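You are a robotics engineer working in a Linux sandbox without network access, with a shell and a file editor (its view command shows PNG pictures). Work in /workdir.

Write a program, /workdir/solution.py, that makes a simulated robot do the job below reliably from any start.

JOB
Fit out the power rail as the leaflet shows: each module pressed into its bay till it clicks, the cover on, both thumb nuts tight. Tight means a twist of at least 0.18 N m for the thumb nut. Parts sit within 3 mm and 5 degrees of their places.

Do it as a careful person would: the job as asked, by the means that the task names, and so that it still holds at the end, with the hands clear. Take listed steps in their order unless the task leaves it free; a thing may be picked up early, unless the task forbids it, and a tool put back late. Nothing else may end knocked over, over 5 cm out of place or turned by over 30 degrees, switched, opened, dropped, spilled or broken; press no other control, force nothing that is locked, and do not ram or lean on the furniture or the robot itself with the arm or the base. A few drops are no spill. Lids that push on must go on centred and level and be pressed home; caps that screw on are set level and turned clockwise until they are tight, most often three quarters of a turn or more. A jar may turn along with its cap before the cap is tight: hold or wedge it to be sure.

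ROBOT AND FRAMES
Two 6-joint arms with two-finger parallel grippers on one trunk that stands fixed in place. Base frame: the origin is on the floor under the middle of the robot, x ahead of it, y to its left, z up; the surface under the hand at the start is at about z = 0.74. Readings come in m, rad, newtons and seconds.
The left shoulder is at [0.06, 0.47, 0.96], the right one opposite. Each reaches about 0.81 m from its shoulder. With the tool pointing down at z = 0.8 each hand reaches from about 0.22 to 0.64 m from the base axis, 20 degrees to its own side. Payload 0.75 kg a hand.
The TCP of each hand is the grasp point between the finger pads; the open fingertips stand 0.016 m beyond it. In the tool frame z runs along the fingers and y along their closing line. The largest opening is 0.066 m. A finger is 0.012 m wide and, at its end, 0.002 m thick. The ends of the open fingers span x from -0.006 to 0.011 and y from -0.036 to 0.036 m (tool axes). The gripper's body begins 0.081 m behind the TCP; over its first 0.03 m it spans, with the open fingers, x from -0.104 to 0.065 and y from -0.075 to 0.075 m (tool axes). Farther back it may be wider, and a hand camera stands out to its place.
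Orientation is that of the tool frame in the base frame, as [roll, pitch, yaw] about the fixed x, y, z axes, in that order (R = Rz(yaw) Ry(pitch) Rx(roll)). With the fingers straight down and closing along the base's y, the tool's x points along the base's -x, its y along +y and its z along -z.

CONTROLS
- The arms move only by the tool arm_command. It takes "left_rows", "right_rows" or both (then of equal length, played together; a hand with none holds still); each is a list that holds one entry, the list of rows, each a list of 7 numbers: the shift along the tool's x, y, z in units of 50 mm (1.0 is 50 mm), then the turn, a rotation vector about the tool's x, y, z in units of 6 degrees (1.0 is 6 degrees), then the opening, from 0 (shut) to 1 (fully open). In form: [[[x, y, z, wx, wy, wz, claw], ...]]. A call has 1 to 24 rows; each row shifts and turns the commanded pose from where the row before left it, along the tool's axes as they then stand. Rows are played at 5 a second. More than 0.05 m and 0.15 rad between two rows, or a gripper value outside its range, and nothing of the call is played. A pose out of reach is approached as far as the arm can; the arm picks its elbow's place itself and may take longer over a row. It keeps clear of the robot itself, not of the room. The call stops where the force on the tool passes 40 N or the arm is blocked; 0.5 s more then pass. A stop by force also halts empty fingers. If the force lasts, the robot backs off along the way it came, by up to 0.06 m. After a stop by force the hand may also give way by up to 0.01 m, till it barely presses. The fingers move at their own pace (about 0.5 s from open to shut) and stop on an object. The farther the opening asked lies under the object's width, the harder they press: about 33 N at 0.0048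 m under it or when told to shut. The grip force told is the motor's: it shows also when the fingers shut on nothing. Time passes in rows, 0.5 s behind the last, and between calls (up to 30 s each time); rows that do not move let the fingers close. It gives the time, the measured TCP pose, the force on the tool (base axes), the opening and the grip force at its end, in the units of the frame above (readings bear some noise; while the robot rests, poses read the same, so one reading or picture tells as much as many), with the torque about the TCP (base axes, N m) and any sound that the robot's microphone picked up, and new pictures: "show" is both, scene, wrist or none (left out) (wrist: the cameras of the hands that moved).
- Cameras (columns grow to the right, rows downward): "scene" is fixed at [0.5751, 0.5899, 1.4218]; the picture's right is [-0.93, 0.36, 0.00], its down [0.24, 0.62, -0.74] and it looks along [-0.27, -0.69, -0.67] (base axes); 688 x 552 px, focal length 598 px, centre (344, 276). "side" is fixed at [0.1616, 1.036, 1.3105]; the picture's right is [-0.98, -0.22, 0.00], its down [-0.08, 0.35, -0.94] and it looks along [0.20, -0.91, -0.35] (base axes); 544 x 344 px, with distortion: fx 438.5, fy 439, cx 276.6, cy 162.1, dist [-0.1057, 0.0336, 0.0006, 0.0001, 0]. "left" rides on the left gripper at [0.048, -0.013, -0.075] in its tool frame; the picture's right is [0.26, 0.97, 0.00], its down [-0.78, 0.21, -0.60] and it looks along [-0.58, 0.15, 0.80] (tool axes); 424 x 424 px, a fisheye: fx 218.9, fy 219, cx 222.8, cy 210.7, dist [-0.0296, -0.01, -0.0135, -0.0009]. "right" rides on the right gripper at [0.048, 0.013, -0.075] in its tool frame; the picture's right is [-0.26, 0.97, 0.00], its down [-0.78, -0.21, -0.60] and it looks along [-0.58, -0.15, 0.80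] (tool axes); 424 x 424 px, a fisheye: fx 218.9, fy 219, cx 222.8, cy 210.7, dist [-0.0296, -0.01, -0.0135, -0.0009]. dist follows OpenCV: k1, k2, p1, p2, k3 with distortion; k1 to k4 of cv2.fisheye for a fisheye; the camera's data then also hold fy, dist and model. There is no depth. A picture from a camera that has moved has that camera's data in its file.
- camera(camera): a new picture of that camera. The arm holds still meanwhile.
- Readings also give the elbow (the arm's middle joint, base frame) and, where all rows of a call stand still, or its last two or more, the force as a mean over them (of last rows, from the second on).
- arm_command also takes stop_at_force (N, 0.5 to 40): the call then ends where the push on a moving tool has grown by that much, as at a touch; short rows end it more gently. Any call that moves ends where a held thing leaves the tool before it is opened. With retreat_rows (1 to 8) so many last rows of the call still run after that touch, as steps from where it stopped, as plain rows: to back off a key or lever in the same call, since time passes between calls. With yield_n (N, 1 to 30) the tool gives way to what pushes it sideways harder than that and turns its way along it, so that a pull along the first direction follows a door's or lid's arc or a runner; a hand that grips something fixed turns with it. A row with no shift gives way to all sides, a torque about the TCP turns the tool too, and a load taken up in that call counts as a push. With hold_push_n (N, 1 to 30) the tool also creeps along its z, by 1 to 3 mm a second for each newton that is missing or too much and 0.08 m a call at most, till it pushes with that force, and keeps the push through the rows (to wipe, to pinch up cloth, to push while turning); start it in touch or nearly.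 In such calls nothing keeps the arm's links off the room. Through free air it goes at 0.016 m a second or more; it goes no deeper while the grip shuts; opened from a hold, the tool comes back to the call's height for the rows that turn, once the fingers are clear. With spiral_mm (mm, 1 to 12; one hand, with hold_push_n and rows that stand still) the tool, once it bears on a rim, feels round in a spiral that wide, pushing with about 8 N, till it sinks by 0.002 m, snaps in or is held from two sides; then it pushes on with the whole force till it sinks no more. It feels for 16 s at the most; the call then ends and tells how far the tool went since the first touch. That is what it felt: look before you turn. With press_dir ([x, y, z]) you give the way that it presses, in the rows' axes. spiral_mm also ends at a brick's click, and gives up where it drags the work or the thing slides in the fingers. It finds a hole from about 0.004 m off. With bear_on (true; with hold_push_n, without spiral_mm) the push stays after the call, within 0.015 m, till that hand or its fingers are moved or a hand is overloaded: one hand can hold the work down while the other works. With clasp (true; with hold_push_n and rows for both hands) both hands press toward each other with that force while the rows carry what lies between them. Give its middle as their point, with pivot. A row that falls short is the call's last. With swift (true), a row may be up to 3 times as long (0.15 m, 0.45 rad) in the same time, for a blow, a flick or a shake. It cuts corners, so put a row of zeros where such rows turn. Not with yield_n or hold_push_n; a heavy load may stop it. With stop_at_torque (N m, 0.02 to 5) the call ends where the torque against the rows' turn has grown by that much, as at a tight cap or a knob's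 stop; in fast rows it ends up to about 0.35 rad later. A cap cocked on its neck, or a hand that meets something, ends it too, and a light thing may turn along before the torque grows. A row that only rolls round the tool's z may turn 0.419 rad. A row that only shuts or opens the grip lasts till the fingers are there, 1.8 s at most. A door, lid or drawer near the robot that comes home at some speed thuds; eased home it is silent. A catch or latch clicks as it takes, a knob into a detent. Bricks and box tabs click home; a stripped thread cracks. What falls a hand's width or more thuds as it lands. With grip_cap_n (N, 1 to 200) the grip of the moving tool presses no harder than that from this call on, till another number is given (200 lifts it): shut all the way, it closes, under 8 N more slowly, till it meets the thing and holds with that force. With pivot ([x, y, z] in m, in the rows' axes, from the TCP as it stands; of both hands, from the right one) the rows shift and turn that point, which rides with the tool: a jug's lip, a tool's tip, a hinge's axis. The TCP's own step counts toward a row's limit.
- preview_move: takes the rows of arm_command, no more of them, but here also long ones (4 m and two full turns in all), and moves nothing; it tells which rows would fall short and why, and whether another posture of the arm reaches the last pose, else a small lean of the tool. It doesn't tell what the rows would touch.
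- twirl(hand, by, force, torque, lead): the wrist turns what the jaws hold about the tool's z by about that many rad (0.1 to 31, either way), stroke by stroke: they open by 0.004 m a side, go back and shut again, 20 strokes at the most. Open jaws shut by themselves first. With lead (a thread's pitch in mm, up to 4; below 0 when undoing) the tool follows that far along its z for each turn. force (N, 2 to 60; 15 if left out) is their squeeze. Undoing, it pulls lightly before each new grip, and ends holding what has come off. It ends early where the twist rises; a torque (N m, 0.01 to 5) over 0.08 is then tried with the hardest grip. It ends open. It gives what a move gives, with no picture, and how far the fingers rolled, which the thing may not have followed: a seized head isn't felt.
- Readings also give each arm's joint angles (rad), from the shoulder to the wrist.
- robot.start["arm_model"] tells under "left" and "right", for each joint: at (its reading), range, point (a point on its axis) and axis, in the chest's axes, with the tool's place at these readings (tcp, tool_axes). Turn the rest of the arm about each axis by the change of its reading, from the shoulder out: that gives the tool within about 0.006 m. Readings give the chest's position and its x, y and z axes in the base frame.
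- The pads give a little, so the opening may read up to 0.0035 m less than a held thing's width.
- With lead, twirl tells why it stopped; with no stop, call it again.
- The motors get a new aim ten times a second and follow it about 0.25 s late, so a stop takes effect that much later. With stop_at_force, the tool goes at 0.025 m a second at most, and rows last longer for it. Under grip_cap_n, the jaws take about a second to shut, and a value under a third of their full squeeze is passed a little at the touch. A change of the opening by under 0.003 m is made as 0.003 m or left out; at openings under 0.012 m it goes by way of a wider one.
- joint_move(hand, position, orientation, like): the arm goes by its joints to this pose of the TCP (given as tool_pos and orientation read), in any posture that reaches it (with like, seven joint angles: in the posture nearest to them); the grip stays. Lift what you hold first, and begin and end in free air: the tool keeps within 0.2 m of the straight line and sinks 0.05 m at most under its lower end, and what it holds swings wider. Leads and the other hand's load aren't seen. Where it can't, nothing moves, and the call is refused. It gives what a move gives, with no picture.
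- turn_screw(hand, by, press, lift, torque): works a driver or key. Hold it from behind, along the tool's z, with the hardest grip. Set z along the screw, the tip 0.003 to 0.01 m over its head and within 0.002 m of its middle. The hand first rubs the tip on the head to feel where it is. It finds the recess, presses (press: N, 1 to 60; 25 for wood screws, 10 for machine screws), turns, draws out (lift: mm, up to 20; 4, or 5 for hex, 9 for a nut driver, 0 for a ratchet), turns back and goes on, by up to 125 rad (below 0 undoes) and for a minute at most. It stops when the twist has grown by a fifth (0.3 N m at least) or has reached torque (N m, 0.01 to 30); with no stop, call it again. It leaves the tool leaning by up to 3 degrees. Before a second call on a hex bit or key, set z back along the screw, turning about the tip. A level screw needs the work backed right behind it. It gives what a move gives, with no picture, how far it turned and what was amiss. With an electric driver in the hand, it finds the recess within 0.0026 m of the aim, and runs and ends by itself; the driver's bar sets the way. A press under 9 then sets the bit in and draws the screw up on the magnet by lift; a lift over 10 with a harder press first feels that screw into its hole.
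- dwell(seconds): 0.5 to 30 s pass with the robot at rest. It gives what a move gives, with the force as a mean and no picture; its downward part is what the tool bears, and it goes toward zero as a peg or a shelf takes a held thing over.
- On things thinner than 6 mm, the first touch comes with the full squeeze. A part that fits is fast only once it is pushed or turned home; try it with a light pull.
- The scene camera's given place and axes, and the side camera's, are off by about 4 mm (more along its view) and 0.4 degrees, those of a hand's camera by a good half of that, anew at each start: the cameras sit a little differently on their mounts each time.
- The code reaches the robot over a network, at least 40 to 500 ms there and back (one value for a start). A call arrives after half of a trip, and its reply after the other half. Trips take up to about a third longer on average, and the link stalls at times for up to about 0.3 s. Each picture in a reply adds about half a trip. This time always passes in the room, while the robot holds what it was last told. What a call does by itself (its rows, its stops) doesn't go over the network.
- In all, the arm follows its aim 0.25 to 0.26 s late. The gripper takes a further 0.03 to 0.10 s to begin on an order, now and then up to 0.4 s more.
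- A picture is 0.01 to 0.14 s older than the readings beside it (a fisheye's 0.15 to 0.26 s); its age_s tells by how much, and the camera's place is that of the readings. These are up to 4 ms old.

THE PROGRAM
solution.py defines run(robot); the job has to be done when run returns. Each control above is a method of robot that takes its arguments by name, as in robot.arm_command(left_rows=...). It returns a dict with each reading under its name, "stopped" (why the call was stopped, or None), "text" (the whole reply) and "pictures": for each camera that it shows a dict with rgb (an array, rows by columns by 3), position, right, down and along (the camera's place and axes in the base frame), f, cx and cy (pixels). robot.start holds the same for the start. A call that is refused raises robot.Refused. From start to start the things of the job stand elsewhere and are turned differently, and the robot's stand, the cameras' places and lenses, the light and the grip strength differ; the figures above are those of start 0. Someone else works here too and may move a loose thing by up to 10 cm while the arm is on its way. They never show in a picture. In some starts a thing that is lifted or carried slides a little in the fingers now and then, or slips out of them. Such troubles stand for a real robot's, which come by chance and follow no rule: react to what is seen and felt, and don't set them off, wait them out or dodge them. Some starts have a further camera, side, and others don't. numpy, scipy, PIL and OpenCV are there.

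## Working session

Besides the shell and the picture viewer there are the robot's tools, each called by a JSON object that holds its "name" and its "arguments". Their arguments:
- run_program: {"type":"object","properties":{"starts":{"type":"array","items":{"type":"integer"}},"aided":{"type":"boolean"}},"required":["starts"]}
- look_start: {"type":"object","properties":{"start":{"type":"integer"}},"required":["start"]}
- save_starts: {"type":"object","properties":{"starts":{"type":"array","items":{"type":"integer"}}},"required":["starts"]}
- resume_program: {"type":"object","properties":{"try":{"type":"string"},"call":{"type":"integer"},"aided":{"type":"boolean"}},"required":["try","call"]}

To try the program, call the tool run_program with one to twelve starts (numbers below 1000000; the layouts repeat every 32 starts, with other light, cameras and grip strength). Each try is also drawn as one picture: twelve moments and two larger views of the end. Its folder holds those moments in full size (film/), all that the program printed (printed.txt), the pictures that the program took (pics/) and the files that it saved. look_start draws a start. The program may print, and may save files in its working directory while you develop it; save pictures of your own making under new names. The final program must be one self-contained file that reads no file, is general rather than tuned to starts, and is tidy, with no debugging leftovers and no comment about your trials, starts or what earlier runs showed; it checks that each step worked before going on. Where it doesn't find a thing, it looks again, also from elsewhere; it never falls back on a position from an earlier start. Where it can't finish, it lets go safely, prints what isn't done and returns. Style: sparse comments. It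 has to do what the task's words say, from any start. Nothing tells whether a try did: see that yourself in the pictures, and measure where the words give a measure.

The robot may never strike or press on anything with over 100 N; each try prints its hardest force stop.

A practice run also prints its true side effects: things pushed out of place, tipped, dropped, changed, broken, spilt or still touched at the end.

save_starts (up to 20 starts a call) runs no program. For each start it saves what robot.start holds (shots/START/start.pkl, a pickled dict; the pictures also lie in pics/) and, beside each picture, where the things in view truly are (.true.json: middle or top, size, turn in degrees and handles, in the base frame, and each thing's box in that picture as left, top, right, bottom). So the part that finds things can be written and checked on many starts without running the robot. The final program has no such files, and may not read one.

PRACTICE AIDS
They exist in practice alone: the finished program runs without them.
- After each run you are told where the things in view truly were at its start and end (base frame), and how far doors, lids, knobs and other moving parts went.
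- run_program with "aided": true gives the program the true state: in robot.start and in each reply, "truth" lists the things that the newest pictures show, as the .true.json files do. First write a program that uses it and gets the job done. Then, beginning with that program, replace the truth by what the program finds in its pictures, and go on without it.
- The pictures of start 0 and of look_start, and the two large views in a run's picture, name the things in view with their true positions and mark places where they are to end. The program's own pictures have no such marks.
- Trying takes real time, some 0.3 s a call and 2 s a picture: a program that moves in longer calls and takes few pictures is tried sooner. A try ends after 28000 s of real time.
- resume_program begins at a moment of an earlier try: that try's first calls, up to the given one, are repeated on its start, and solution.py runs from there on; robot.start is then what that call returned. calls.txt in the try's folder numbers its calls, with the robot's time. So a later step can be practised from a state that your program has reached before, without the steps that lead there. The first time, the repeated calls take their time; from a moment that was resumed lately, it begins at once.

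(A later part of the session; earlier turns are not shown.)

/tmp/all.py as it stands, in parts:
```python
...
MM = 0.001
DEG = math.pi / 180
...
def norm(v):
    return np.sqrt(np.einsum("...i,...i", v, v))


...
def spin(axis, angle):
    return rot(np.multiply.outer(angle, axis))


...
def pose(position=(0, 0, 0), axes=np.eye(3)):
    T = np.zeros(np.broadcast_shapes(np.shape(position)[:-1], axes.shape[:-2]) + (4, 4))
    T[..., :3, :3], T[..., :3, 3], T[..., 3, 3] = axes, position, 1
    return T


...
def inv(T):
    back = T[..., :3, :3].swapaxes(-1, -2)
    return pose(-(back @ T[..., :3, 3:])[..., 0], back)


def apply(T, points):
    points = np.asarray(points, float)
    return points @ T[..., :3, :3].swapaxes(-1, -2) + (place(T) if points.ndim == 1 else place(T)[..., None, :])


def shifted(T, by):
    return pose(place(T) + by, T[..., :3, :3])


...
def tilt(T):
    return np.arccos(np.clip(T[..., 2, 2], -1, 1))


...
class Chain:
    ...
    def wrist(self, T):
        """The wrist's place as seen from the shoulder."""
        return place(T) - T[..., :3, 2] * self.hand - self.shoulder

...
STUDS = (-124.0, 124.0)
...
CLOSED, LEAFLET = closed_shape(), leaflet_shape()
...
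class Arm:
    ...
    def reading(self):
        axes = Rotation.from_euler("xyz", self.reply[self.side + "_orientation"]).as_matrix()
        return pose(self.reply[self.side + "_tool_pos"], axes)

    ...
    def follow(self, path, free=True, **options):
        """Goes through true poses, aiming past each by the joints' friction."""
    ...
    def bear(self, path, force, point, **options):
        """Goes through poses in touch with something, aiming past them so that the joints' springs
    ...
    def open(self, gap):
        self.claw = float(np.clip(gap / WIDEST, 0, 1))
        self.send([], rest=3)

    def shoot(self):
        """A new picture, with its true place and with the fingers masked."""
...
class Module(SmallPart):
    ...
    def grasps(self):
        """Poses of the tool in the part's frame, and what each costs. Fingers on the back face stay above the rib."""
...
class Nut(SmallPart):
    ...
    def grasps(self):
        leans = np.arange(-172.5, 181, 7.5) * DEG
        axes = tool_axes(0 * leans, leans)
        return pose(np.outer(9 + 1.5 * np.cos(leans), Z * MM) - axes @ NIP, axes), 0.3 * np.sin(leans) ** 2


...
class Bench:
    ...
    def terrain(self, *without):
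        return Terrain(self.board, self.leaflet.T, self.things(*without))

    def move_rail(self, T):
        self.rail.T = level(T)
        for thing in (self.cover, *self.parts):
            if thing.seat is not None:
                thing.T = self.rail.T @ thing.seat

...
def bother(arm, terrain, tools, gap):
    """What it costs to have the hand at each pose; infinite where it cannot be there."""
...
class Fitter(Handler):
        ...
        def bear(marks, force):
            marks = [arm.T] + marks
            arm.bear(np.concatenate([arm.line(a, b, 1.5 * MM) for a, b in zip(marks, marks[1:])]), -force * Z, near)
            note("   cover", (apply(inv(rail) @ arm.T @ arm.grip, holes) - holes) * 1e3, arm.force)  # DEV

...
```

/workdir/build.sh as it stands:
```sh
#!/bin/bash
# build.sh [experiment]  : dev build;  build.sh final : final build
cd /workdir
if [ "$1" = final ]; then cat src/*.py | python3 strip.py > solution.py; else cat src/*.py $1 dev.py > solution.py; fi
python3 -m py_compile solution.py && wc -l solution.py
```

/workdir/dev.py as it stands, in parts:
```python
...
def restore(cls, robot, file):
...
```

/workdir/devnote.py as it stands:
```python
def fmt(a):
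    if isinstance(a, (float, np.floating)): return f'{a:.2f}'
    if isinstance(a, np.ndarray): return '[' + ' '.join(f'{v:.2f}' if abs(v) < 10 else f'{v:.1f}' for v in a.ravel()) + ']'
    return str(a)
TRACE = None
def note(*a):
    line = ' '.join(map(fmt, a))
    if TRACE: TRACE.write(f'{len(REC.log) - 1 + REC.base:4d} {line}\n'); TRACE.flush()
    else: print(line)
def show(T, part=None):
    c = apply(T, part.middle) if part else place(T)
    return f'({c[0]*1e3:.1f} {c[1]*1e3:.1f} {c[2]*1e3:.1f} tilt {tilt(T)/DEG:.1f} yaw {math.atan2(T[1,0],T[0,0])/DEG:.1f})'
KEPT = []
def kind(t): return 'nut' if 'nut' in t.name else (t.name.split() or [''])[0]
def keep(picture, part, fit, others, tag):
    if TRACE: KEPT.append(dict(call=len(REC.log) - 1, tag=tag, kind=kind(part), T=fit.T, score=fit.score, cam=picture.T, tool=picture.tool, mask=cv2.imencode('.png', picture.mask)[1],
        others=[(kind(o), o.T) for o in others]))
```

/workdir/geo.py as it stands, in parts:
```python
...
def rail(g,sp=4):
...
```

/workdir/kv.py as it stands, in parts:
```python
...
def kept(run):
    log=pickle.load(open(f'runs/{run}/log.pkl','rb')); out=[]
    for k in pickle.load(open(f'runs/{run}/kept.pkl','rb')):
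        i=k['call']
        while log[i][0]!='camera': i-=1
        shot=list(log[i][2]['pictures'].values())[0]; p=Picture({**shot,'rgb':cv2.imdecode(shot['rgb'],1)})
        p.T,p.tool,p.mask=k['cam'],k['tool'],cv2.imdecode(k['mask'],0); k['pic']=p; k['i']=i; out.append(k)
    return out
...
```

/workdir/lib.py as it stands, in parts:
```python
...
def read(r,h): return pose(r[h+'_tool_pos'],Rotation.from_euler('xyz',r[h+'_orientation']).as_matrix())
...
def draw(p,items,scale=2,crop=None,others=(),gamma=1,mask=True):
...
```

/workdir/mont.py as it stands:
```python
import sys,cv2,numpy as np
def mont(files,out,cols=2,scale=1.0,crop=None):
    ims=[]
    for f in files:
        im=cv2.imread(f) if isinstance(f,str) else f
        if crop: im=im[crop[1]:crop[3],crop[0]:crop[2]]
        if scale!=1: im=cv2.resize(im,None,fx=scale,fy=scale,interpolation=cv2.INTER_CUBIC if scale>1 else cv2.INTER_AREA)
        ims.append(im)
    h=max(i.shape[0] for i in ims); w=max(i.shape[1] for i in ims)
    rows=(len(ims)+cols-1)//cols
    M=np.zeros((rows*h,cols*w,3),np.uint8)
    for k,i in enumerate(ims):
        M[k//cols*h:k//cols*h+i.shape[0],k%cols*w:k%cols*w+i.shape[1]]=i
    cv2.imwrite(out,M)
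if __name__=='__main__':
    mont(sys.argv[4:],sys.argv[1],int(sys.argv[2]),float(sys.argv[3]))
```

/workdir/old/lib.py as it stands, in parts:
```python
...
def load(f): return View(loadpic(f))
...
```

{"name": "resume_program", "arguments": {"try": "019_start4", "call": 442, "aided": true}}

```text
start 4: the program ran to its end; ended at 985 s after 121 calls; force stops 0; side effects: rail nut is still touched; picture: runs/020_start4/film.png
truly, at the start (base frame, m): rail cover middle [0.485, 0.015, 0.766], turned -90.0 degrees; red switch module middle [0.633, -0.204, 0.773], turned -12.0 degrees; white mains module middle [0.502, 0.24, 0.773], turned 7.0 degrees; white mains module middle [0.421, -0.252, 0.769], turned 162.0 degrees; blue charging module middle [0.416, 0.294, 0.769], turned 127.0 degrees; thumb nut middle [0.586, 0.339, 0.748], turned 163.0 degrees; thumb nut middle [0.506, -0.317, 0.753], turned 6.0 degrees; power rail board middle [0.543, 0.015, 0.751], turned -90.0 degrees; power rail middle [0.603, 0.015, 0.781], turned -90.0 degrees; filler cap middle [0.458, -0.392, 0.748], turned 90.0 degrees; gauge cap middle [0.533, -0.392, 0.766], turned 90.0 degrees; purple cutting middle [0.444, -0.472, 0.794], turned 170.0 degrees
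truly, at the end (base frame, m): rail cover middle [0.603, 0.017, 0.8], turned -91.0 degrees; red switch module middle [0.606, 0.093, 0.781], turned -92.0 degrees; white mains module middle [0.605, 0.042, 0.781], turned -91.0 degrees; white mains module middle [0.604, -0.009, 0.781], turned -91.0 degrees; blue charging module middle [0.603, -0.06, 0.781], turned -91.0 degrees; thumb nut middle [0.606, 0.14, 0.812], turned 76.0 degrees; thumb nut middle [0.506, -0.317, 0.753], turned 6.0 degrees; power rail middle [0.603, 0.016, 0.781], turned -91.0 degrees; power rail board middle [0.544, 0.015, 0.751], turned -90.0 degrees; power rail leaflet middle [0.818, 0.097, 0.873], turned -92.0 degrees; purple cutting middle [0.444, -0.472, 0.794], turned 170.0 degrees; filler cap middle [0.458, -0.392, 0.748], turned 90.0 degrees; green cutting middle [0.51, -0.472, 0.794], turned 90.0 degrees; gauge cap middle [0.533, -0.392, 0.766], turned 90.0 degrees; purple cutting middle [0.576, -0.472, 0.794], turned -110.0 degrees; cutting block middle [0.543, -0.472, 0.75], turned -90.0 degrees
calls 121 pictures 1 real 392 in calls 392 cpu 1 clock 984.8
```

```bash
cd /workdir; cat runs/020_start4/trace.txt | cut -c1-170
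```

```text
 447 part [0.10 -0.46 51.3] 107.62 [5.91 -5.87 8.01] [-0.20 -0.19 -0.18 -0.22] -0.20 25.00
 452 part [-0.39 0.18 51.0] 104.77 [5.39 -5.24 7.51] [-0.18 -0.14 -0.15 -0.13] -0.15 25.00
 457 part [-0.47 0.48 50.7] 101.46 [7.63 -6.42 6.42] [-0.07 -0.10 -0.05 -0.08] -0.08 24.70
 462 part [-0.40 0.55 50.4] 98.59 [6.54 -5.56 7.02] [-0.08 -0.09 -0.11 -0.07] -0.09 24.50
 467 part [-0.23 0.42 50.1] 95.87 [6.69 -5.37 6.23] [-0.15 -0.12 -0.14 -0.11] -0.13 24.50
 472 part [-0.19 0.66 50.0] 93.12 [6.81 -5.75 6.84] [-0.23 -0.22 -0.23 -0.25] -0.23 24.20
 477 part [-0.23 0.81 49.8] 89.72 [8.12 -5.46 5.88] [-0.12 -0.13 -0.14 -0.11] -0.13 24.20
 482 part [-0.10 0.72 49.8] 87.16 [6.93 -4.98 6.37] [-0.13 -0.11 -0.07 -0.07] -0.09 24.20
 487 part [-0.25 1.05 49.9] 83.85 [6.28 -5.02 6.24] [-0.12 -0.15 -0.08 -0.07] -0.10 24.20
 492 part [-0.15 1.08 49.9] 80.68 [5.66 -4.36 6.90] [-0.12 -0.13 -0.09 -0.09] -0.11 24.20
 497 part [-0.08 1.01 49.9] 77.83 [8.38 -5.45 5.62] [-0.12 -0.13 -0.12 -0.08] -0.11 24.20
 502 part [-0.22 0.84 50.1] 75.11 [5.19 -3.30 1.39] [-0.21 -0.21 -0.18 -0.18] -0.19 24.50
 507 part [-0.24 0.54 50.0] 71.93 [11.3 -7.47 4.18] [-0.12 -0.09 -0.08 -0.09] -0.10 24.50
 512 part [-0.41 0.14 50.0] 69.03 [12.1 -7.93 4.17] [-0.18 -0.15 -0.14 -0.11] -0.14 24.50
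 517 part [-0.58 -0.23 49.9] 65.88 [6.20 -4.49 2.58] [-0.13 -0.09 -0.07 -0.06] -0.09 24.50
 522 part [-0.59 -0.42 50.1] 63.04 [-6.67 3.60 -3.41] [-0.17 -0.20 -0.16 -0.14] -0.17 24.50
 527 part [-0.66 0.07 50.1] 60.38 [12.7 -7.90 4.98] [-0.24 -0.15 -0.14 -0.16] -0.17 24.50
 532 part [-0.78 0.14 50.3] 57.32 [-5.67 3.86 -2.62] [-0.26 -0.23 -0.21 -0.20] -0.23 24.50
 537 part [-1.05 0.54 50.3] 53.83 [13.7 -7.94 3.86] [-0.12 -0.12 -0.11 -0.10] -0.11 24.70
 542 part [-1.60 -0.65 50.4] 51.02 [-9.33 4.79 -4.11] [-0.28 -0.26 -0.22 -0.23] -0.25 24.70
 542 clock: 964.9
left_tool_pos: [0.6041, 0.1441, 0.8223]
left_orientation: [-3.115, 0.374, 2.437]
left_contact_force: [-9.5, 4.5, -3.1]
left_mean force: [-9.33, 4.79, -4.11]
left_torque: [-0.06, -0.04, 0.24]
left_finger_gap: 0.0247
left_grip_force: 33.7
left_joint angles: [0.51, 0.927, 0.0, 0.929, 0.12, 0.929, -0.257]
left_elbow: [0.301, 0.336, 1.0921]
right_tool_pos: [0.2964, -0.4014, 0.9689]
right_orientation: [3.127, 0.016, 3.081]
right_contact_force: [0.4, -0.2, 0.2]
right_mean force: [-0.28, 0.03, 0.33]
right_torque: [-0.03, 0.02, -0.05]
right_finger_gap: 0.0281
right_grip_force: 0.0
right_joint angles: [0.276, -0.335, 0.0, 2.225, 0.009, 1.232, 0.333]
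right_elbow: [0.0193, -0.4821, 1.2629]
left joints allow a turn about the tool's z of: [2.793, -3.316]
chest position: [0.0, -0.0001, 0.9599]
chest axes: [[1.0, 0.0, -0.0001], [0.0, 1.0, 0.0], [0.0001, 0.0, 1.0]]
 547 limit 0.10 True [-1.75 0.65 51.4] 32.63 [-11.1 5.86 -3.03] [-0.12 -0.12 -0.10 -0.13] -0.12 24.50
 548   STOP stopped in row 4 (left hand): the torque grew by the amount asked; the commanded pose is now the measured one
 552 limit 0.10 False [-1.61 1.43 51.1] 29.27 [6.42 -2.64 2.94] [0.15 0.11 0.11 0.08] 0.11 24.50
 553   STOP stopped in row 3 (left hand): the torque grew by the amount asked; the commanded pose is now the measured one
 557 limit 0.10 False [-2.37 -0.33 51.3] 28.02 [2.52 -0.66 4.66] [0.10 0.14 0.05 0.07] 0.09 24.50
 558   STOP stopped in row 2 (left hand): the torque grew by the amount asked; the commanded pose is now the measured one
 562 limit 0.10 False [-2.22 -0.32 51.2] 27.25 [2.86 -1.75 1.07] [0.09 0.07 0.08 0.06] 0.08 24.50
 563   TRUE mb nut [0.606, 0.14, 0.812] (76.0, 0) mb nut [0.506, -0.317, 0.753] (6.0, 90) r rail [0.603, 0.016, 0.781] (-91.0, 0)
```

```bash
cd /workdir; python3 - <<'E'
import pickle
log=pickle.load(open('/workdir/runs/020_start4/log.pkl','rb'))
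print(log[-1][2].keys())
for t in log[-1][2]['truth']:
    if 'nut' in t['name'] or t['name'] in ('power rail','rail cover'): print(t)
print(log[-2][2].keys())
E
tail -3 runs/020_start4/calls.txt | cut -c1-300
```

```text
dict_keys(['stopped', 'text', 'taken', 'truth', 'pictures'])
{'name': 'rail cover', 'centre': [0.603, 0.017, 0.8], 'size': [0.284, 0.058, 0.008], 'yaw': -91.0, 'tilt': 0, 'foot_top_z': [0.796, 0.804]}
{'name': 'thumb nut', 'centre': [0.606, 0.14, 0.812], 'size': [0.026, 0.026, 0.016], 'yaw': 76.0, 'tilt': 0, 'foot_top_z': [0.804, 0.82]}
{'name': 'thumb nut', 'centre': [0.506, -0.317, 0.753], 'size': [0.026, 0.026, 0.016], 'yaw': 6.0, 'tilt': 90, 'foot_top_z': [0.734, 0.771]}
{'name': 'power rail', 'centre': [0.603, 0.016, 0.781], 'size': [0.284, 0.058, 0.063], 'yaw': -91.0, 'tilt': 0, 'foot_top_z': [0.75, 0.813]}
dict_keys(['stopped', 'text', 'clock', 'left_tool_pos', 'left_orientation', 'left_contact_force', 'left_mean force', 'left_torque', 'left_finger_gap', 'left_grip_force', 'left_joint angles', 'left_elbow', 'right_tool_pos', 'right_orientation', 'right_contact_force', 'right_mean force', 'right_torque', 'right_finger_gap', 'right_grip_force', 'right_joint angles', 'right_elbow', "left joints allow a turn about the tool's z of", 'chest position', 'chest axes', 'truth', 'pictures'])
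561 983.9 s arm_command
562 984.8 s arm_command
563 985.0 s camera
```

View /workdir/runs/020_start4/film.png

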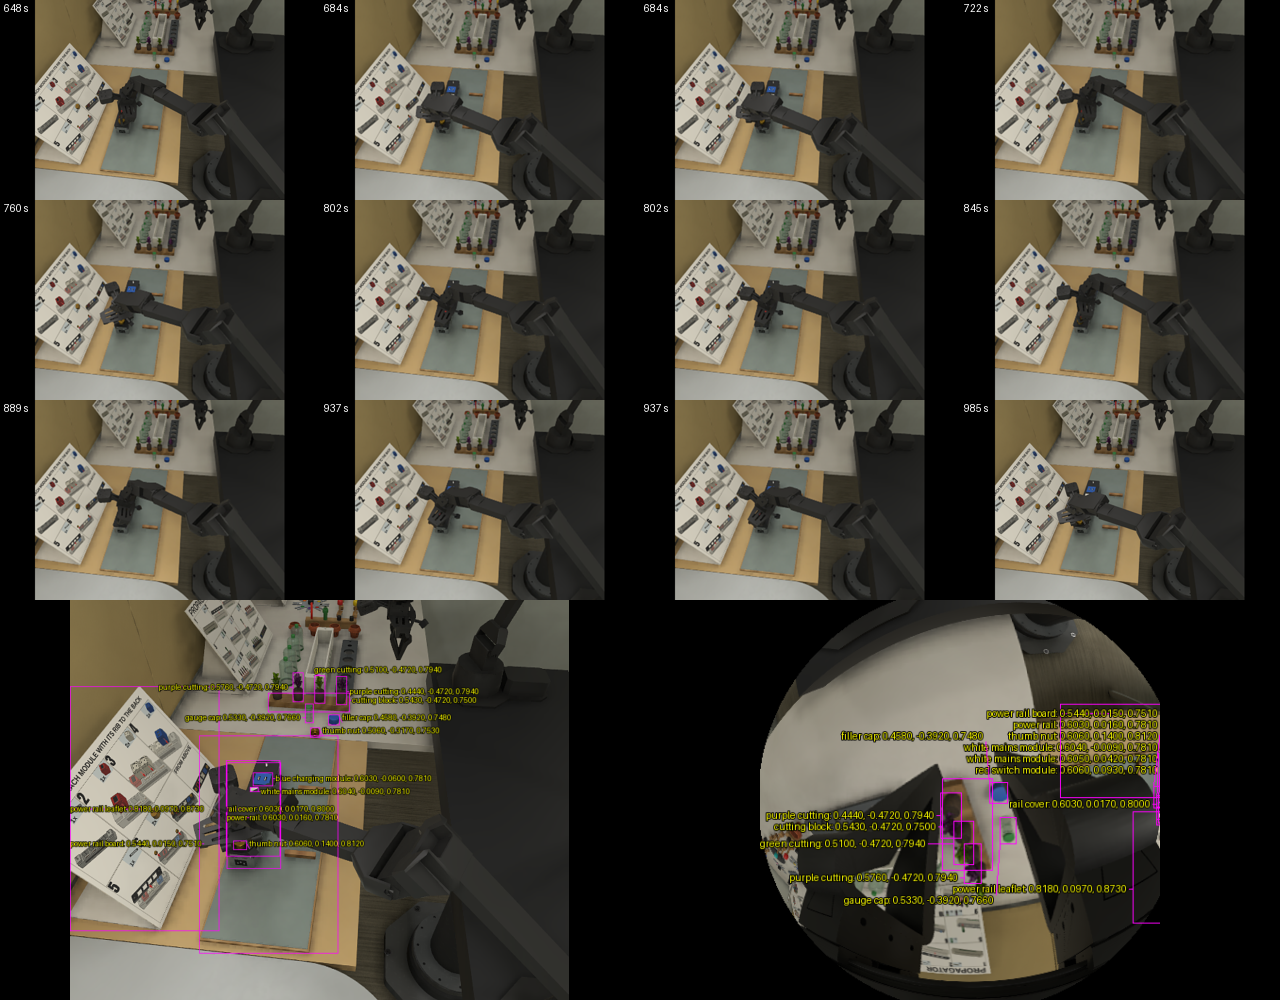

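```bash
cd /workdir; cat > exp/n5.py <<'E'
def run(robot):
    b = restore(Fitter, robot, '019_start4/ck_t11.pkl')
    arm = b.arms[0]; nut = b.parts[4]
    seat = pose(np.array([STUDS[0], 0, 0]) * MM)
    tools, price = nut.grasps()
    tool = tools[np.argmin(np.abs(180 - tilt(tools) / DEG - 22.5) + (tools[:, 0, 2] < 0))]
    at = lambda angle, z: b.rail.T @ shifted(seat, Z * z * MM) @ pose(axes=spin(Z, angle)) @ tool
    centre = apply(inv(tool), nut.middle)
    def state():
        T = inv(b.rail.T @ seat) @ arm.T @ inv(tool)
        return apply(T, nut.middle) * 1e3 - [0, 0, 10], math.atan2(T[1, 0], T[0, 0]) / DEG, np.array(arm.reply['left_torque']) @ arm.reading()[:3, 2], arm.gap * 1e3
    def back(height):
        now = state()[1] * DEG
        arm.open(38 * MM)
        arm.follow([*at(np.linspace(now, 110 * DEG, 10), height + 6), at(110 * DEG, height + 3), at(110 * DEG, height)])
    angles = np.arange(106, 20, -4) * DEG
    for limit in (0.03, 0.06, 0.1, 0.14):
        back(54)
        done = arm.bear(at(angles, 54), 0 * Z, centre, stop_at_torque=limit)
        note('air', limit, done, *state())
    for height in (54, 52):
      for limit in (0.14, 0.18, 0.22, 0.26, 0.3):
        back(height)
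        arm.shoot()
        arm.open(0)
        note('   shut', *state())
        done = arm.bear(at(angles, state()[0][2]), 0 * Z, centre, stop_at_torque=limit)
        note('nut', limit, done, *state())
    back(56); arm.shoot()
E
./build.sh exp/n5.py
```

```text
1746 solution.py
```

{"name": "resume_program", "arguments": {"try": "019_start4", "call": 442, "aided": true}}

```text
start 4: the program ran to its end; ended at 1016 s after 65 calls; force stops 0; side effects: none; picture: runs/021_start4/film.png
truly, at the start (base frame, m): rail cover middle [0.485, 0.015, 0.766], turned -90.0 degrees; red switch module middle [0.633, -0.204, 0.773], turned -12.0 degrees; white mains module middle [0.502, 0.24, 0.773], turned 7.0 degrees; white mains module middle [0.421, -0.252, 0.769], turned 162.0 degrees; blue charging module middle [0.416, 0.294, 0.769], turned 127.0 degrees; thumb nut middle [0.586, 0.339, 0.748], turned 163.0 degrees; thumb nut middle [0.506, -0.317, 0.753], turned 6.0 degrees; power rail board middle [0.543, 0.015, 0.751], turned -90.0 degrees; power rail middle [0.603, 0.015, 0.781], turned -90.0 degrees; filler cap middle [0.458, -0.392, 0.748], turned 90.0 degrees; gauge cap middle [0.533, -0.392, 0.766], turned 90.0 degrees; purple cutting middle [0.444, -0.472, 0.794], turned 170.0 degrees
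truly, at the end (base frame, m): rail cover middle [0.599, 0.015, 0.8], turned -89.0 degrees; red switch module middle [0.598, 0.091, 0.781], turned -89.0 degrees; white mains module middle [0.6, 0.04, 0.781], turned -89.0 degrees; white mains module middle [0.601, -0.011, 0.781], turned -88.0 degrees; blue charging module middle [0.602, -0.062, 0.781], turned -89.0 degrees; thumb nut middle [0.596, 0.138, 0.812], turned 104.0 degrees; thumb nut middle [0.506, -0.317, 0.753], turned 6.0 degrees; power rail middle [0.599, 0.014, 0.781], turned -89.0 degrees; power rail board middle [0.545, 0.014, 0.751], turned -90.0 degrees; power rail leaflet middle [0.818, 0.097, 0.873], turned -92.0 degrees; purple cutting middle [0.444, -0.472, 0.794], turned 170.0 degrees; filler cap middle [0.458, -0.392, 0.748], turned 90.0 degrees; green cutting middle [0.51, -0.472, 0.794], turned 90.0 degrees; gauge cap middle [0.533, -0.392, 0.766], turned 90.0 degrees; purple cutting middle [0.576, -0.472, 0.794], turned -110.0 degrees; cutting block middle [0.543, -0.472, 0.75], turned -90.0 degrees
calls 65 pictures 11 real 252 in calls 251 cpu 1 clock 1015.2
```

```bash
cd /workdir; cat runs/021_start4/trace.txt | sed 's/mb nut .0.506.*90) r//; s/the commanded pose.*//' | cut -c1-170
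```

```text
 445   STOP stopped in row 5 (left hand): the torque grew by the amount asked; 
 445 air 0.03 False [-2.95 2.61 52.3] 96.69 -0.01 37.90
 448 air 0.06 True [2.46 2.28 62.9] 21.83 -0.02 37.90
 451 air 0.10 True [1.80 2.89 62.0] 21.82 -0.02 37.90
 454 air 0.14 True [3.07 2.02 62.2] 21.46 -0.00 37.90
 457   TRUE mb nut [0.605, 0.14, 0.812] (107.0, 0)  rail [0.603, 0.016, 0.781] (-91.0, 0)
 458    shut [-0.01 -0.86 52.7] 109.88 0.04 25.00
 459   STOP stopped in row 3 (left hand): the torque grew by the amount asked; 
 459 nut 0.14 False [-0.09 -1.71 52.2] 108.46 0.22 25.00
 462   TRUE mb nut [0.604, 0.139, 0.812] (108.0, 0)  rail [0.603, 0.015, 0.781] (-91.0, 0)
 463    shut [-1.13 1.53 54.8] 110.85 0.00 25.00
 464   STOP stopped in row 3 (left hand): the torque grew by the amount asked; 
 464 nut 0.18 False [-0.76 0.67 54.6] 108.20 0.27 25.00
 467   TRUE mb nut [0.604, 0.139, 0.812] (108.0, 0)  rail [0.602, 0.015, 0.781] (-91.0, 0)
 468    shut [-1.64 -0.63 50.3] 110.78 -0.03 25.00
 469   STOP stopped in row 7 (left hand): the torque grew by the amount asked; 
 469 nut 0.22 False [-1.14 1.23 50.0] 91.78 0.17 24.20
 472   TRUE mb nut [0.602, 0.14, 0.812] (106.0, 0)  rail [0.601, 0.016, 0.781] (-90.0, 0)
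 473    shut [-2.66 1.29 54.1] 110.36 0.01 24.70
 474   STOP stopped in row 7 (left hand): the torque grew by the amount asked; 
 474 nut 0.26 False [-0.59 2.60 52.5] 86.66 0.10 24.20
 477   TRUE mb nut [0.602, 0.14, 0.812] (106.0, 0)  rail [0.602, 0.016, 0.781] (-90.0, 0)
 478    shut [-1.23 -1.11 54.5] 109.90 0.01 25.00
 479   STOP stopped in row 7 (left hand): the torque grew by the amount asked; 
 479 nut 0.30 False [-0.70 -0.01 52.7] 89.56 0.14 24.50
 482   TRUE mb nut [0.601, 0.14, 0.812] (106.0, 0)  rail [0.601, 0.016, 0.781] (-90.0, 0)
 483    shut [-1.66 1.27 53.9] 110.10 -0.02 24.70
 484   STOP stopped in row 3 (left hand): the torque grew by the amount asked; 
 484 nut 0.14 False [-1.82 0.76 53.8] 108.63 0.10 25.00
 487   TRUE mb nut [0.601, 0.139, 0.812] (106.0, 0)  rail [0.601, 0.015, 0.781] (-90.0, 0)
 488    shut [-1.06 -1.03 50.0] 110.36 -0.09 25.00
 489   STOP stopped in row 7 (left hand): the torque grew by the amount asked; 
 489 nut 0.18 False [0.09 1.09 50.2] 92.27 0.16 24.20
 492   TRUE mb nut [0.599, 0.139, 0.812] (105.0, 0)  rail [0.6, 0.015, 0.781] (-89.0, 0)
 493    shut [-2.34 1.89 51.3] 110.02 -0.00 24.20
 494   STOP stopped in row 5 (left hand): the torque grew by the amount asked; 
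 494 nut 0.22 False [-0.52 5.50 51.6] 94.34 -0.00 23.30
 497   TRUE mb nut [0.599, 0.139, 0.812] (106.0, 0)  rail [0.6, 0.015, 0.781] (-89.0, 0)
 498    shut [-0.61 -1.97 50.3] 109.54 -0.06 25.00
 499   STOP stopped in row 7 (left hand): the torque grew by the amount asked; 
 499 nut 0.26 False [0.81 0.60 50.3] 88.03 0.15 24.20
 502   TRUE mb nut [0.598, 0.139, 0.812] (104.0, 0)  rail [0.6, 0.015, 0.781] (-89.0, 0)
 503    shut [-2.06 3.29 53.1] 110.43 0.05 23.80
 504   STOP stopped in row 5 (left hand): the torque grew by the amount asked; 
 504 nut 0.30 False [-0.88 4.80 53.5] 98.42 -0.09 21.60
 507   TRUE mb nut [0.596, 0.138, 0.812] (104.0, 0)  rail [0.599, 0.014, 0.781] (-89.0, 0)
```

```bash
cd /workdir
cat jl.py; python3 jl.py 018_start4 left 0 50 017_start4/ck_on.pkl
```

```text
"""jl.py run side first last [ck]: commanded and measured joints"""
from lib import *
run,side,lo,hi=sys.argv[1],sys.argv[2],int(sys.argv[3]),int(sys.argv[4])
log=pickle.load(open(f'runs/{run}/log.pkl','rb')); ch=Chain(log[0][2],side); cmd=read(log[0][2],side)
if len(sys.argv)>5: cmd=pickle.load(open('runs/'+sys.argv[5],'rb'))['arms'][side=='right']['command']
q0=c0=0
for i,(n,kw,r) in enumerate(log):
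    if side+'_rows' in kw:
        for row in kw[side+'_rows'][0]: cmd=cmd@pose(np.array(row[:3])*.05,rot(np.array(row[3:6])*6*DEG))
        T=read(r,side); q,c=ch.inverse(T)*1e3,ch.inverse(cmd)*1e3
        f=lambda v:' '.join(f'{x:5.1f}' for x in v)
        if lo<=i<=hi: print(f'{i:3d} {len(kw[side+"_rows"][0]):2d} dcmd',f(c-c0),'| dq',f(q-q0),'| err',f(q-c),'| F',f(r.get(side+'_mean force',r[side+'_contact_force'])))
        q0,c0=q,c
        if r['stopped']: cmd=T
print(q0.round())
  1 16 dcmd -429.6 1094.5 575.8 -370.0 1303.9 1156.4 | dq -433.0 1077.1 603.9 -379.6 1287.4 1160.5 | err  -3.5 -17.4  28.2  -9.6 -16.6   4.1 | F -12.0   3.2   0.4
  2  3 dcmd   0.0   0.0   0.0   0.0   0.0   0.0 | dq   0.5  -2.1   4.1  -1.8  -3.4   1.6 | err  -3.0 -19.5  32.2 -11.4 -19.9   5.7 | F  -4.2   1.8  -0.6
  3 16 dcmd -217.0 -31.2  46.7 705.8 -38.4 -2207.8 | dq -210.9 -35.9  55.1 706.9 -40.2 -2212.8 | err   3.1 -24.3  40.6 -10.3 -21.7   0.8 | F -10.4   6.9   0.0
  5  2 dcmd  -0.4   9.9  -4.7  -0.3  -1.4  -0.0 | dq   0.3  14.6 -15.9   0.1   5.5   0.7 | err   3.8 -19.6  29.5  -9.9 -14.8   1.5 | F -11.0   8.7  -1.1
  6  2 dcmd   0.3   0.9  13.9  -0.0   0.0   0.0 | dq  -0.6   4.3   0.0   0.7   4.4  -0.2 | err   2.8 -16.2  15.6  -9.2 -10.4   1.3 | F  -2.3   0.5   2.2
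  7  3 dcmd   0.0   0.0   0.0   0.0   0.0   0.0 | dq  -0.7   0.9  -1.2  -0.3  -0.2   1.4 | err   2.2 -15.2  14.4  -9.4 -10.6   2.7 | F  -7.3   5.6   1.2
  8 15 dcmd 216.9  29.0 -63.6 -706.1  43.4 2210.1 | dq 212.4  28.7 -55.1 -702.7  42.7 2212.1 | err  -2.4 -15.6  23.0  -6.0 -11.3   4.7 | F -12.2   5.0   0.6
  9  3 dcmd   0.0   0.0   0.0   0.0   0.0   0.0 | dq   0.1   0.5  -1.3  -0.1   1.2   0.7 | err  -2.3 -15.0  21.6  -6.1 -10.2   5.4 | F  -3.4   1.7  -0.6
 10 16 dcmd -217.3 -32.4  49.0 706.9 -40.3 -2209.0 | dq -211.0 -32.5  48.5 703.8 -41.5 -2212.2 | err   3.9 -15.2  21.1  -9.2 -11.4   2.2 | F  -9.9   7.9  -0.7
 12  2 dcmd  -0.7 -52.1  19.4  -0.0 -11.4  -5.2 | dq  -0.8  -6.8  14.4   0.6  -7.4  -7.0 | err   3.9  30.2  16.2  -8.5  -7.4   0.4 | F  11.9  -9.2  -1.4
 13  2 dcmd  -0.4  52.2  -0.2  -0.0   0.6   0.0 | dq  -0.4   7.4  -1.2  -0.2   0.7  -0.3 | err   3.9 -14.6  15.2  -8.7  -7.3   0.1 | F  -4.8   3.3   1.3
 14  3 dcmd   0.0   0.0   0.0   0.0   0.0   0.0 | dq  -1.1   1.0  -0.9   2.4  -0.1  -3.7 | err   2.8 -13.6  14.3  -6.3  -7.4  -3.6 | F  -3.0   2.3   2.4
 15 15 dcmd 218.3  26.8 -54.3 -707.0  42.9 2213.5 | dq 213.8  22.4 -43.1 -708.1  35.3 2227.4 | err  -1.7 -18.0  25.5  -7.4 -15.0  10.3 | F -10.3   4.9   0.2
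 16  3 dcmd   0.0   0.0   0.0   0.0   0.0   0.0 | dq  -0.1   0.7  -1.7   0.2   0.7   1.3 | err  -1.9 -17.3  23.8  -7.1 -14.3  11.6 | F  -3.1   1.4  -0.3
 17 16 dcmd -218.3 -29.3  43.0 707.5 -35.5 -2212.2 | dq -213.4 -33.7  56.1 706.6 -43.2 -2222.7 | err   3.0 -21.7  36.9  -8.1 -21.9   1.1 | F  -9.8   7.3   0.2
 19  2 dcmd   6.1   6.2  -6.9  -0.0   2.7  -0.0 | dq   1.9  14.2 -22.9   0.6  11.0  -0.4 | err  -1.2 -13.8  20.9  -7.4 -13.6   0.7 | F -10.5   8.4   0.5
 20  2 dcmd  -6.2 -48.3   9.1  -0.0  -0.0  -0.0 | dq  -0.1   0.3 -12.7  -0.9  12.4   2.1 | err   4.9  34.8  -0.9  -8.3  -1.2   2.9 | F   2.9  -1.2  -1.6
 21  3 dcmd   0.0   0.0   0.0   0.0   0.0   0.0 | dq   0.3  -3.4   6.3   2.1  -3.8  -1.3 | err   5.1  31.4   5.4  -6.3  -5.0   1.6 | F   2.4  -0.9  -0.7
 22 16 dcmd 218.5  74.1 -49.7 -707.3  37.5 2211.6 | dq 210.5  21.1 -37.6 -714.7  29.4 2218.8 | err  -2.9 -21.6  17.5 -13.7 -13.1   8.8 | F -11.4   3.7   4.2
 23  3 dcmd   0.0   0.0   0.0   0.0   0.0   0.0 | dq   0.4   0.3  -1.4  -1.2   1.5   2.2 | err  -2.5 -21.3  16.2 -14.9 -11.6  11.0 | F  -6.0   2.6  -0.9
 24 16 dcmd -218.6 -29.7  43.8 706.2 -36.1 -2210.0 | dq -211.5 -22.7  49.9 711.0 -37.7 -2220.2 | err   4.6 -14.3  22.2 -10.1 -13.2   0.9 | F  -9.2   7.1   0.2
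 26  2 dcmd  -0.5   2.8  17.7  -0.6  -9.5  -3.6 | dq  -1.7   1.1  12.1   3.0  -7.7  -4.7 | err   3.4 -16.0  16.5  -6.4 -11.5  -0.3 | F  -1.3   0.9   1.3
 27  2 dcmd   6.5 -51.5 -11.5   0.0  -0.0  -0.0 | dq   4.1  -0.1 -16.4  -4.6   8.9   1.9 | err   1.0  35.4  11.6 -11.1  -2.6   1.6 | F   0.2  -0.1  -3.1
 28  3 dcmd   0.0   0.0   0.0   0.0   0.0   0.0 | dq   0.3  -3.2   3.9  -1.2  -2.9   1.4 | err   1.3  32.2  15.5 -12.3  -5.5   3.0 | F   7.0  -5.5  -0.7
 29 16 dcmd 212.4  77.3 -39.1 -705.3  41.3 2211.5 | dq 207.5  17.2 -30.5 -701.5  23.8 2206.0 | err  -3.6 -27.9  24.2  -8.5 -23.0  -2.5 | F  -7.2   1.9   4.1
 30  3 dcmd   0.0   0.0   0.0   0.0   0.0   0.0 | dq  -0.0   1.3  -3.2  -0.1   2.5   1.2 | err  -3.7 -26.6  21.0  -8.6 -20.5  -1.4 | F  -4.2   2.1  -0.5
 31 16 dcmd -218.9 -26.9  38.4 707.1 -31.6 -2210.2 | dq -212.2 -14.1  36.7 707.6 -20.6 -2210.1 | err   3.0 -13.7  19.3  -8.1  -9.5  -1.2 | F -10.0   9.1   0.8
 33  2 dcmd   5.9   2.0  -1.2   0.0  -6.2  -0.0 | dq   2.7   1.8  -3.1  -1.2  -4.7   2.4 | err  -0.2 -14.0  17.5  -9.2  -7.9   1.1 | F   0.5  -0.5   1.6
 34  2 dcmd  -5.8  -0.0  -1.4  -0.5   0.9   1.1 | dq  -2.4   0.5   0.3   0.3  -0.3  -1.6 | err   3.2 -13.4  19.1  -8.4  -9.2  -1.6 | F -10.2   7.5   1.4
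 35  3 dcmd   0.0   0.0   0.0   0.0   0.0   0.0 | dq  -0.4   3.0  -5.9   1.0   4.9  -0.8 | err   2.8 -10.5  13.3  -7.4  -4.2  -2.4 | F  -7.0   5.6   0.7
 36 15 dcmd 218.1  23.0 -34.4 -706.3  32.9 2207.3 | dq 214.6  24.0 -45.9 -704.9  35.0 2210.5 | err  -0.7  -9.5   1.8  -6.1  -2.1   0.7 | F -12.1   5.3   1.2
 37  3 dcmd   0.0   0.0   0.0   0.0   0.0   0.0 | dq   0.1   0.7  -1.7   0.1   1.0  -0.3 | err  -0.6  -8.8   0.1  -6.0  -1.2   0.4 | F  -3.3   1.5  -0.3
 38 16 dcmd -218.0 -24.9  34.3 706.4 -28.2 -2208.9 | dq -214.1 -35.6  65.3 703.7 -43.4 -2212.2 | err   3.3 -19.5  31.0  -8.7 -16.4  -2.8 | F -10.4   7.9  -0.1
 40  2 dcmd   6.1   4.8  -4.8  -0.0  -2.2   0.0 | dq   1.5  15.5 -25.3  -0.5   8.1   2.7 | err  -1.3  -8.9  10.6  -9.2  -6.0  -0.1 | F -10.5   8.8  -0.2
 41  2 dcmd  -5.6 -46.3   2.0  -0.5   2.8   1.3 | dq  -2.2  -1.3 -24.0  -0.0  20.2   2.9 | err   2.0  36.2 -15.4  -8.7  11.3   1.4 | F  -0.7   0.1  -2.8
 42  3 dcmd   0.0   0.0   0.0   0.0   0.0   0.0 | dq   1.4  -6.0   9.3   3.6  -1.8   1.1 | err   3.4  30.2  -6.1  -5.1   9.5   2.5 | F   5.5  -3.9   0.9
 43 16 dcmd 217.8  66.1 -32.2 -705.9  30.1 2208.0 | dq 212.9   8.3 -13.1 -713.0   9.0 2206.3 | err  -1.5 -27.6  13.0 -12.2 -11.6   0.9 | F  -9.9   4.5   5.7
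 44  3 dcmd   0.0   0.0   0.0   0.0   0.0   0.0 | dq   0.1   0.9  -3.0  -0.1   2.8   1.2 | err  -1.3 -26.8  10.0 -12.3  -8.8   2.1 | F  -6.4   2.9  -0.9
 45 16 dcmd -217.9 -25.3  35.2 706.3 -28.9 -2207.5 | dq -212.4 -12.0  46.6 709.6 -34.5 -2212.4 | err   4.2 -13.5  21.4  -9.1 -14.4  -2.8 | F -10.4   8.1   0.1
 47  2 dcmd   0.4   7.3  -9.3  -0.2  -7.6  13.2 | dq  -0.8  20.6 -35.2   1.7   8.8  16.2 | err   3.0  -0.1  -4.4  -7.2   2.1   0.2 | F -10.3   7.7   0.3
 48  2 dcmd   0.0 -40.1   5.1   0.0  10.9   2.3 | dq   0.3  -1.2   2.3  -1.8   5.7   0.6 | err   3.3  38.7  -7.3  -9.0  -3.1  -1.5 | F  11.2  -7.5  -1.3
 49  3 dcmd   0.0   0.0   0.0   0.0   0.0   0.0 | dq  -1.3  -9.0  17.7  -5.3  -2.3  -1.2 | err   2.0  29.7  10.4 -14.2  -5.4  -2.7 | F   5.3  -3.7  -1.1
 50 15 dcmd 218.0  65.8 -47.1 -706.1  39.7 2191.3 | dq 212.4  18.2 -33.8 -695.8  27.0 2195.8 | err  -3.6 -17.9  23.7  -3.9 -18.1   1.8 | F -10.7   3.9   1.7
[ -646.  1054.   657.   328.  1253. -1068.]
```

```bash
cd /workdir; cat > t.py <<'E'
from lib import *
class R: pass
r=R(); r.log=[0]; r.slim=lambda x:x
exec(open('dev.py').read().split('def checkpoint')[1].split('def restore')[1].split('_run = run')[0].join(['def restore','']))
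b=restore(Fitter,r,'019_start4/ck_t11.pkl'); arm=b.arms[0]; nut=b.parts[4]
tools,price=nut.grasps(); leans=np.arange(-172.5,181,7.5)
R0,B0,L0=b.rail.T,b.board,b.leaflet.T
for x,y in ((.503,0),(.553,-.135),(.553,.065),(.603,.015),(.653,-.035),(.62,-.035)):
  d=np.array([x-R0[0,3],y-R0[1,3],0]); b.move_rail(shifted(R0,d)); b.board=shifted(B0,d); b.leaflet.T=shifted(L0,d); ter=b.terrain(nut)
  for s in STUDS:
    arm=b.arms[int(s>0)]; out=[]
    for lean in (0,15,22.5,30,37.5,45,52.5,60):
        tool=tools[np.argmin(abs(leans-lean))]
        T=b.rail.T@pose(np.array([s,0,55])*MM)@pose(axes=spin(Z,np.arange(72)*5*DEG))@tool
        c=bother(arm,ter,T,nut.opening); st=norm(arm.chain.wrist(T))
        out.append(f"{lean}:"+'/'.join(str(5*int((np.isfinite(c)&(st<m)).sum())) for m in (.575,.585,.593)))
    print(x,y,s,'  '.join(out))
E
python3 t.py
```

```text
0.503 0 -124.0 0:345/345/345  15:190/215/235  22.5:185/200/210  30:180/190/200  37.5:150/160/165  45:140/145/155  52.5:150/160/160  60:160/165/165
0.503 0 124.0 0:350/350/350  15:200/225/245  22.5:190/205/215  30:185/195/205  37.5:145/155/160  45:135/145/150  52.5:150/155/160  60:160/165/165
0.553 -0.135 -124.0 0:0/0/0  15:0/0/0  22.5:0/0/0  30:0/0/30  37.5:40/60/70  45:70/80/90  52.5:50/60/65  60:60/65/65
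0.553 -0.135 124.0 0:350/350/350  15:265/310/340  22.5:235/250/265  30:215/225/235  37.5:170/180/190  45:160/170/180  52.5:185/190/200  60:160/165/165
0.553 0.065 -124.0 0:220/345/345  15:180/200/220  22.5:175/190/205  30:175/185/195  37.5:150/160/170  45:135/145/150  52.5:145/155/160  60:160/160/160
0.553 0.065 124.0 0:0/0/0  15:0/0/30  22.5:60/80/95  30:95/105/115  37.5:105/115/125  45:85/95/100  52.5:85/90/95  60:100/110/110
0.603 0.015 -124.0 0:0/0/0  15:0/0/45  22.5:65/85/100  30:95/105/115  37.5:110/115/125  45:90/100/110  52.5:90/90/100  60:120/120/120
0.603 0.015 124.0 0:0/0/0  15:0/0/0  22.5:15/55/75  30:75/95/105  37.5:95/105/115  45:80/90/100  52.5:80/85/90  60:90/100/100
0.653 -0.035 -124.0 0:0/0/0  15:0/0/0  22.5:0/0/0  30:0/0/0  37.5:0/30/45  45:50/60/70  52.5:40/50/55  60:45/55/55
0.653 -0.035 124.0 0:0/0/0  15:0/0/0  22.5:0/0/25  30:45/65/80  37.5:80/90/100  45:75/80/90  52.5:65/70/80  60:80/85/85
0.62 -0.035 -124.0 0:0/0/0  15:0/0/0  22.5:0/0/0  30:0/40/60  37.5:60/80/85  45:80/90/100  52.5:60/70/70  60:75/75/75
0.62 -0.035 124.0 0:0/0/0  15:0/0/40  22.5:65/85/95  30:95/105/115  37.5:105/115/125  45:85/95/105  52.5:90/90/100  60:110/110/115
```

```bash
cd /workdir; cat > t.py <<'E'
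from kv import *
ks=[k for k in kept('017_start4') if k['tag']=='rail']
k=ks[0]; p=k['pic']
mont([draw(p,[],4,(170,110,130),gamma=.6,mask=False)[:800],draw(p,[(CLOSED,k['T'])],4,(170,110,130),gamma=.6,mask=False)[:800]],'v/a.png',2)
E
python3 t.py; cat an7.py | head -50
```

```text
from kv import *
def build(g,colour):
    shape = Shape(3.5)
    for half, low, high in ((g['h1'], 0, g['z1']), (g['h2'], g['z1'], g['z2'])):
        shape.box((-half, -half, low), (half, half, high-(2 if low else 0)))
        shape.rectangle((0, 0, high), half, half, trim=2)
        for i, k in itertools.product(SIDES, SIDES):
            shape.line((i * half, k * half, low), (i * half, k * half, high), X)
    shape.rectangle((0, 0, g['z0']), g['h0'], g['h0'], trim=2)
    if colour == "red":
        shape.rectangle((0, 0, g['z2']+g['rz']), g['rx'], g['ry'], -X)
    for k in SIDES:
        if colour == "white":
            shape.circle((k * g['wx'], 0, g['z2']+g['wz']), g['wr'], DARK, 10)
        if colour == "blue":
            shape.rectangle((0, k * g['by'], g['z2']+g['bz']), g['bx'], g['bh'], -Z, 0)
    return shape
g=dict(z0=0,h0=22.5,h1=22.5,z1=37.2,h2=19.4,z2=46.0,rz=.3,rx=9.5,ry=13.5,wx=9.4,wz=0.3,wr=2.55,by=8,bz=0.3,bx=6.5,bh=2.85)
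obs=[]
for run in ('011_start1','013_start0','013_start4'):
    for k in kept(run):
        if k['kind'] in MODULES and k['score']>.38 and k['tag']!='bay':
            obs.append([k['pic'],k['T'],k['kind'],[O(SH[n],T) for n,T in k['others'] if n in SH]])
print(len(obs))
g=bundle(build,g,[k for k in g if k not in ('h1','z2','h0')],obs,reaches=(4,3,3,2,2,2,1.5,1.5))
ims=[]
for o in [o for o in obs if o[2]=='white'][8:20]+[o for o in obs if o[2]=='red'][2:8:2]+[o for o in obs if o[2]=='blue'][2:8:2]:
    u,v=o[0].project(apply(o[1],Z*.028)); ims.append(draw(o[0],[(build(g,o[2]),o[1])],1.6,(u,v,85),o[3],mask=False))
mont(ims,'v/a.png',6)
```

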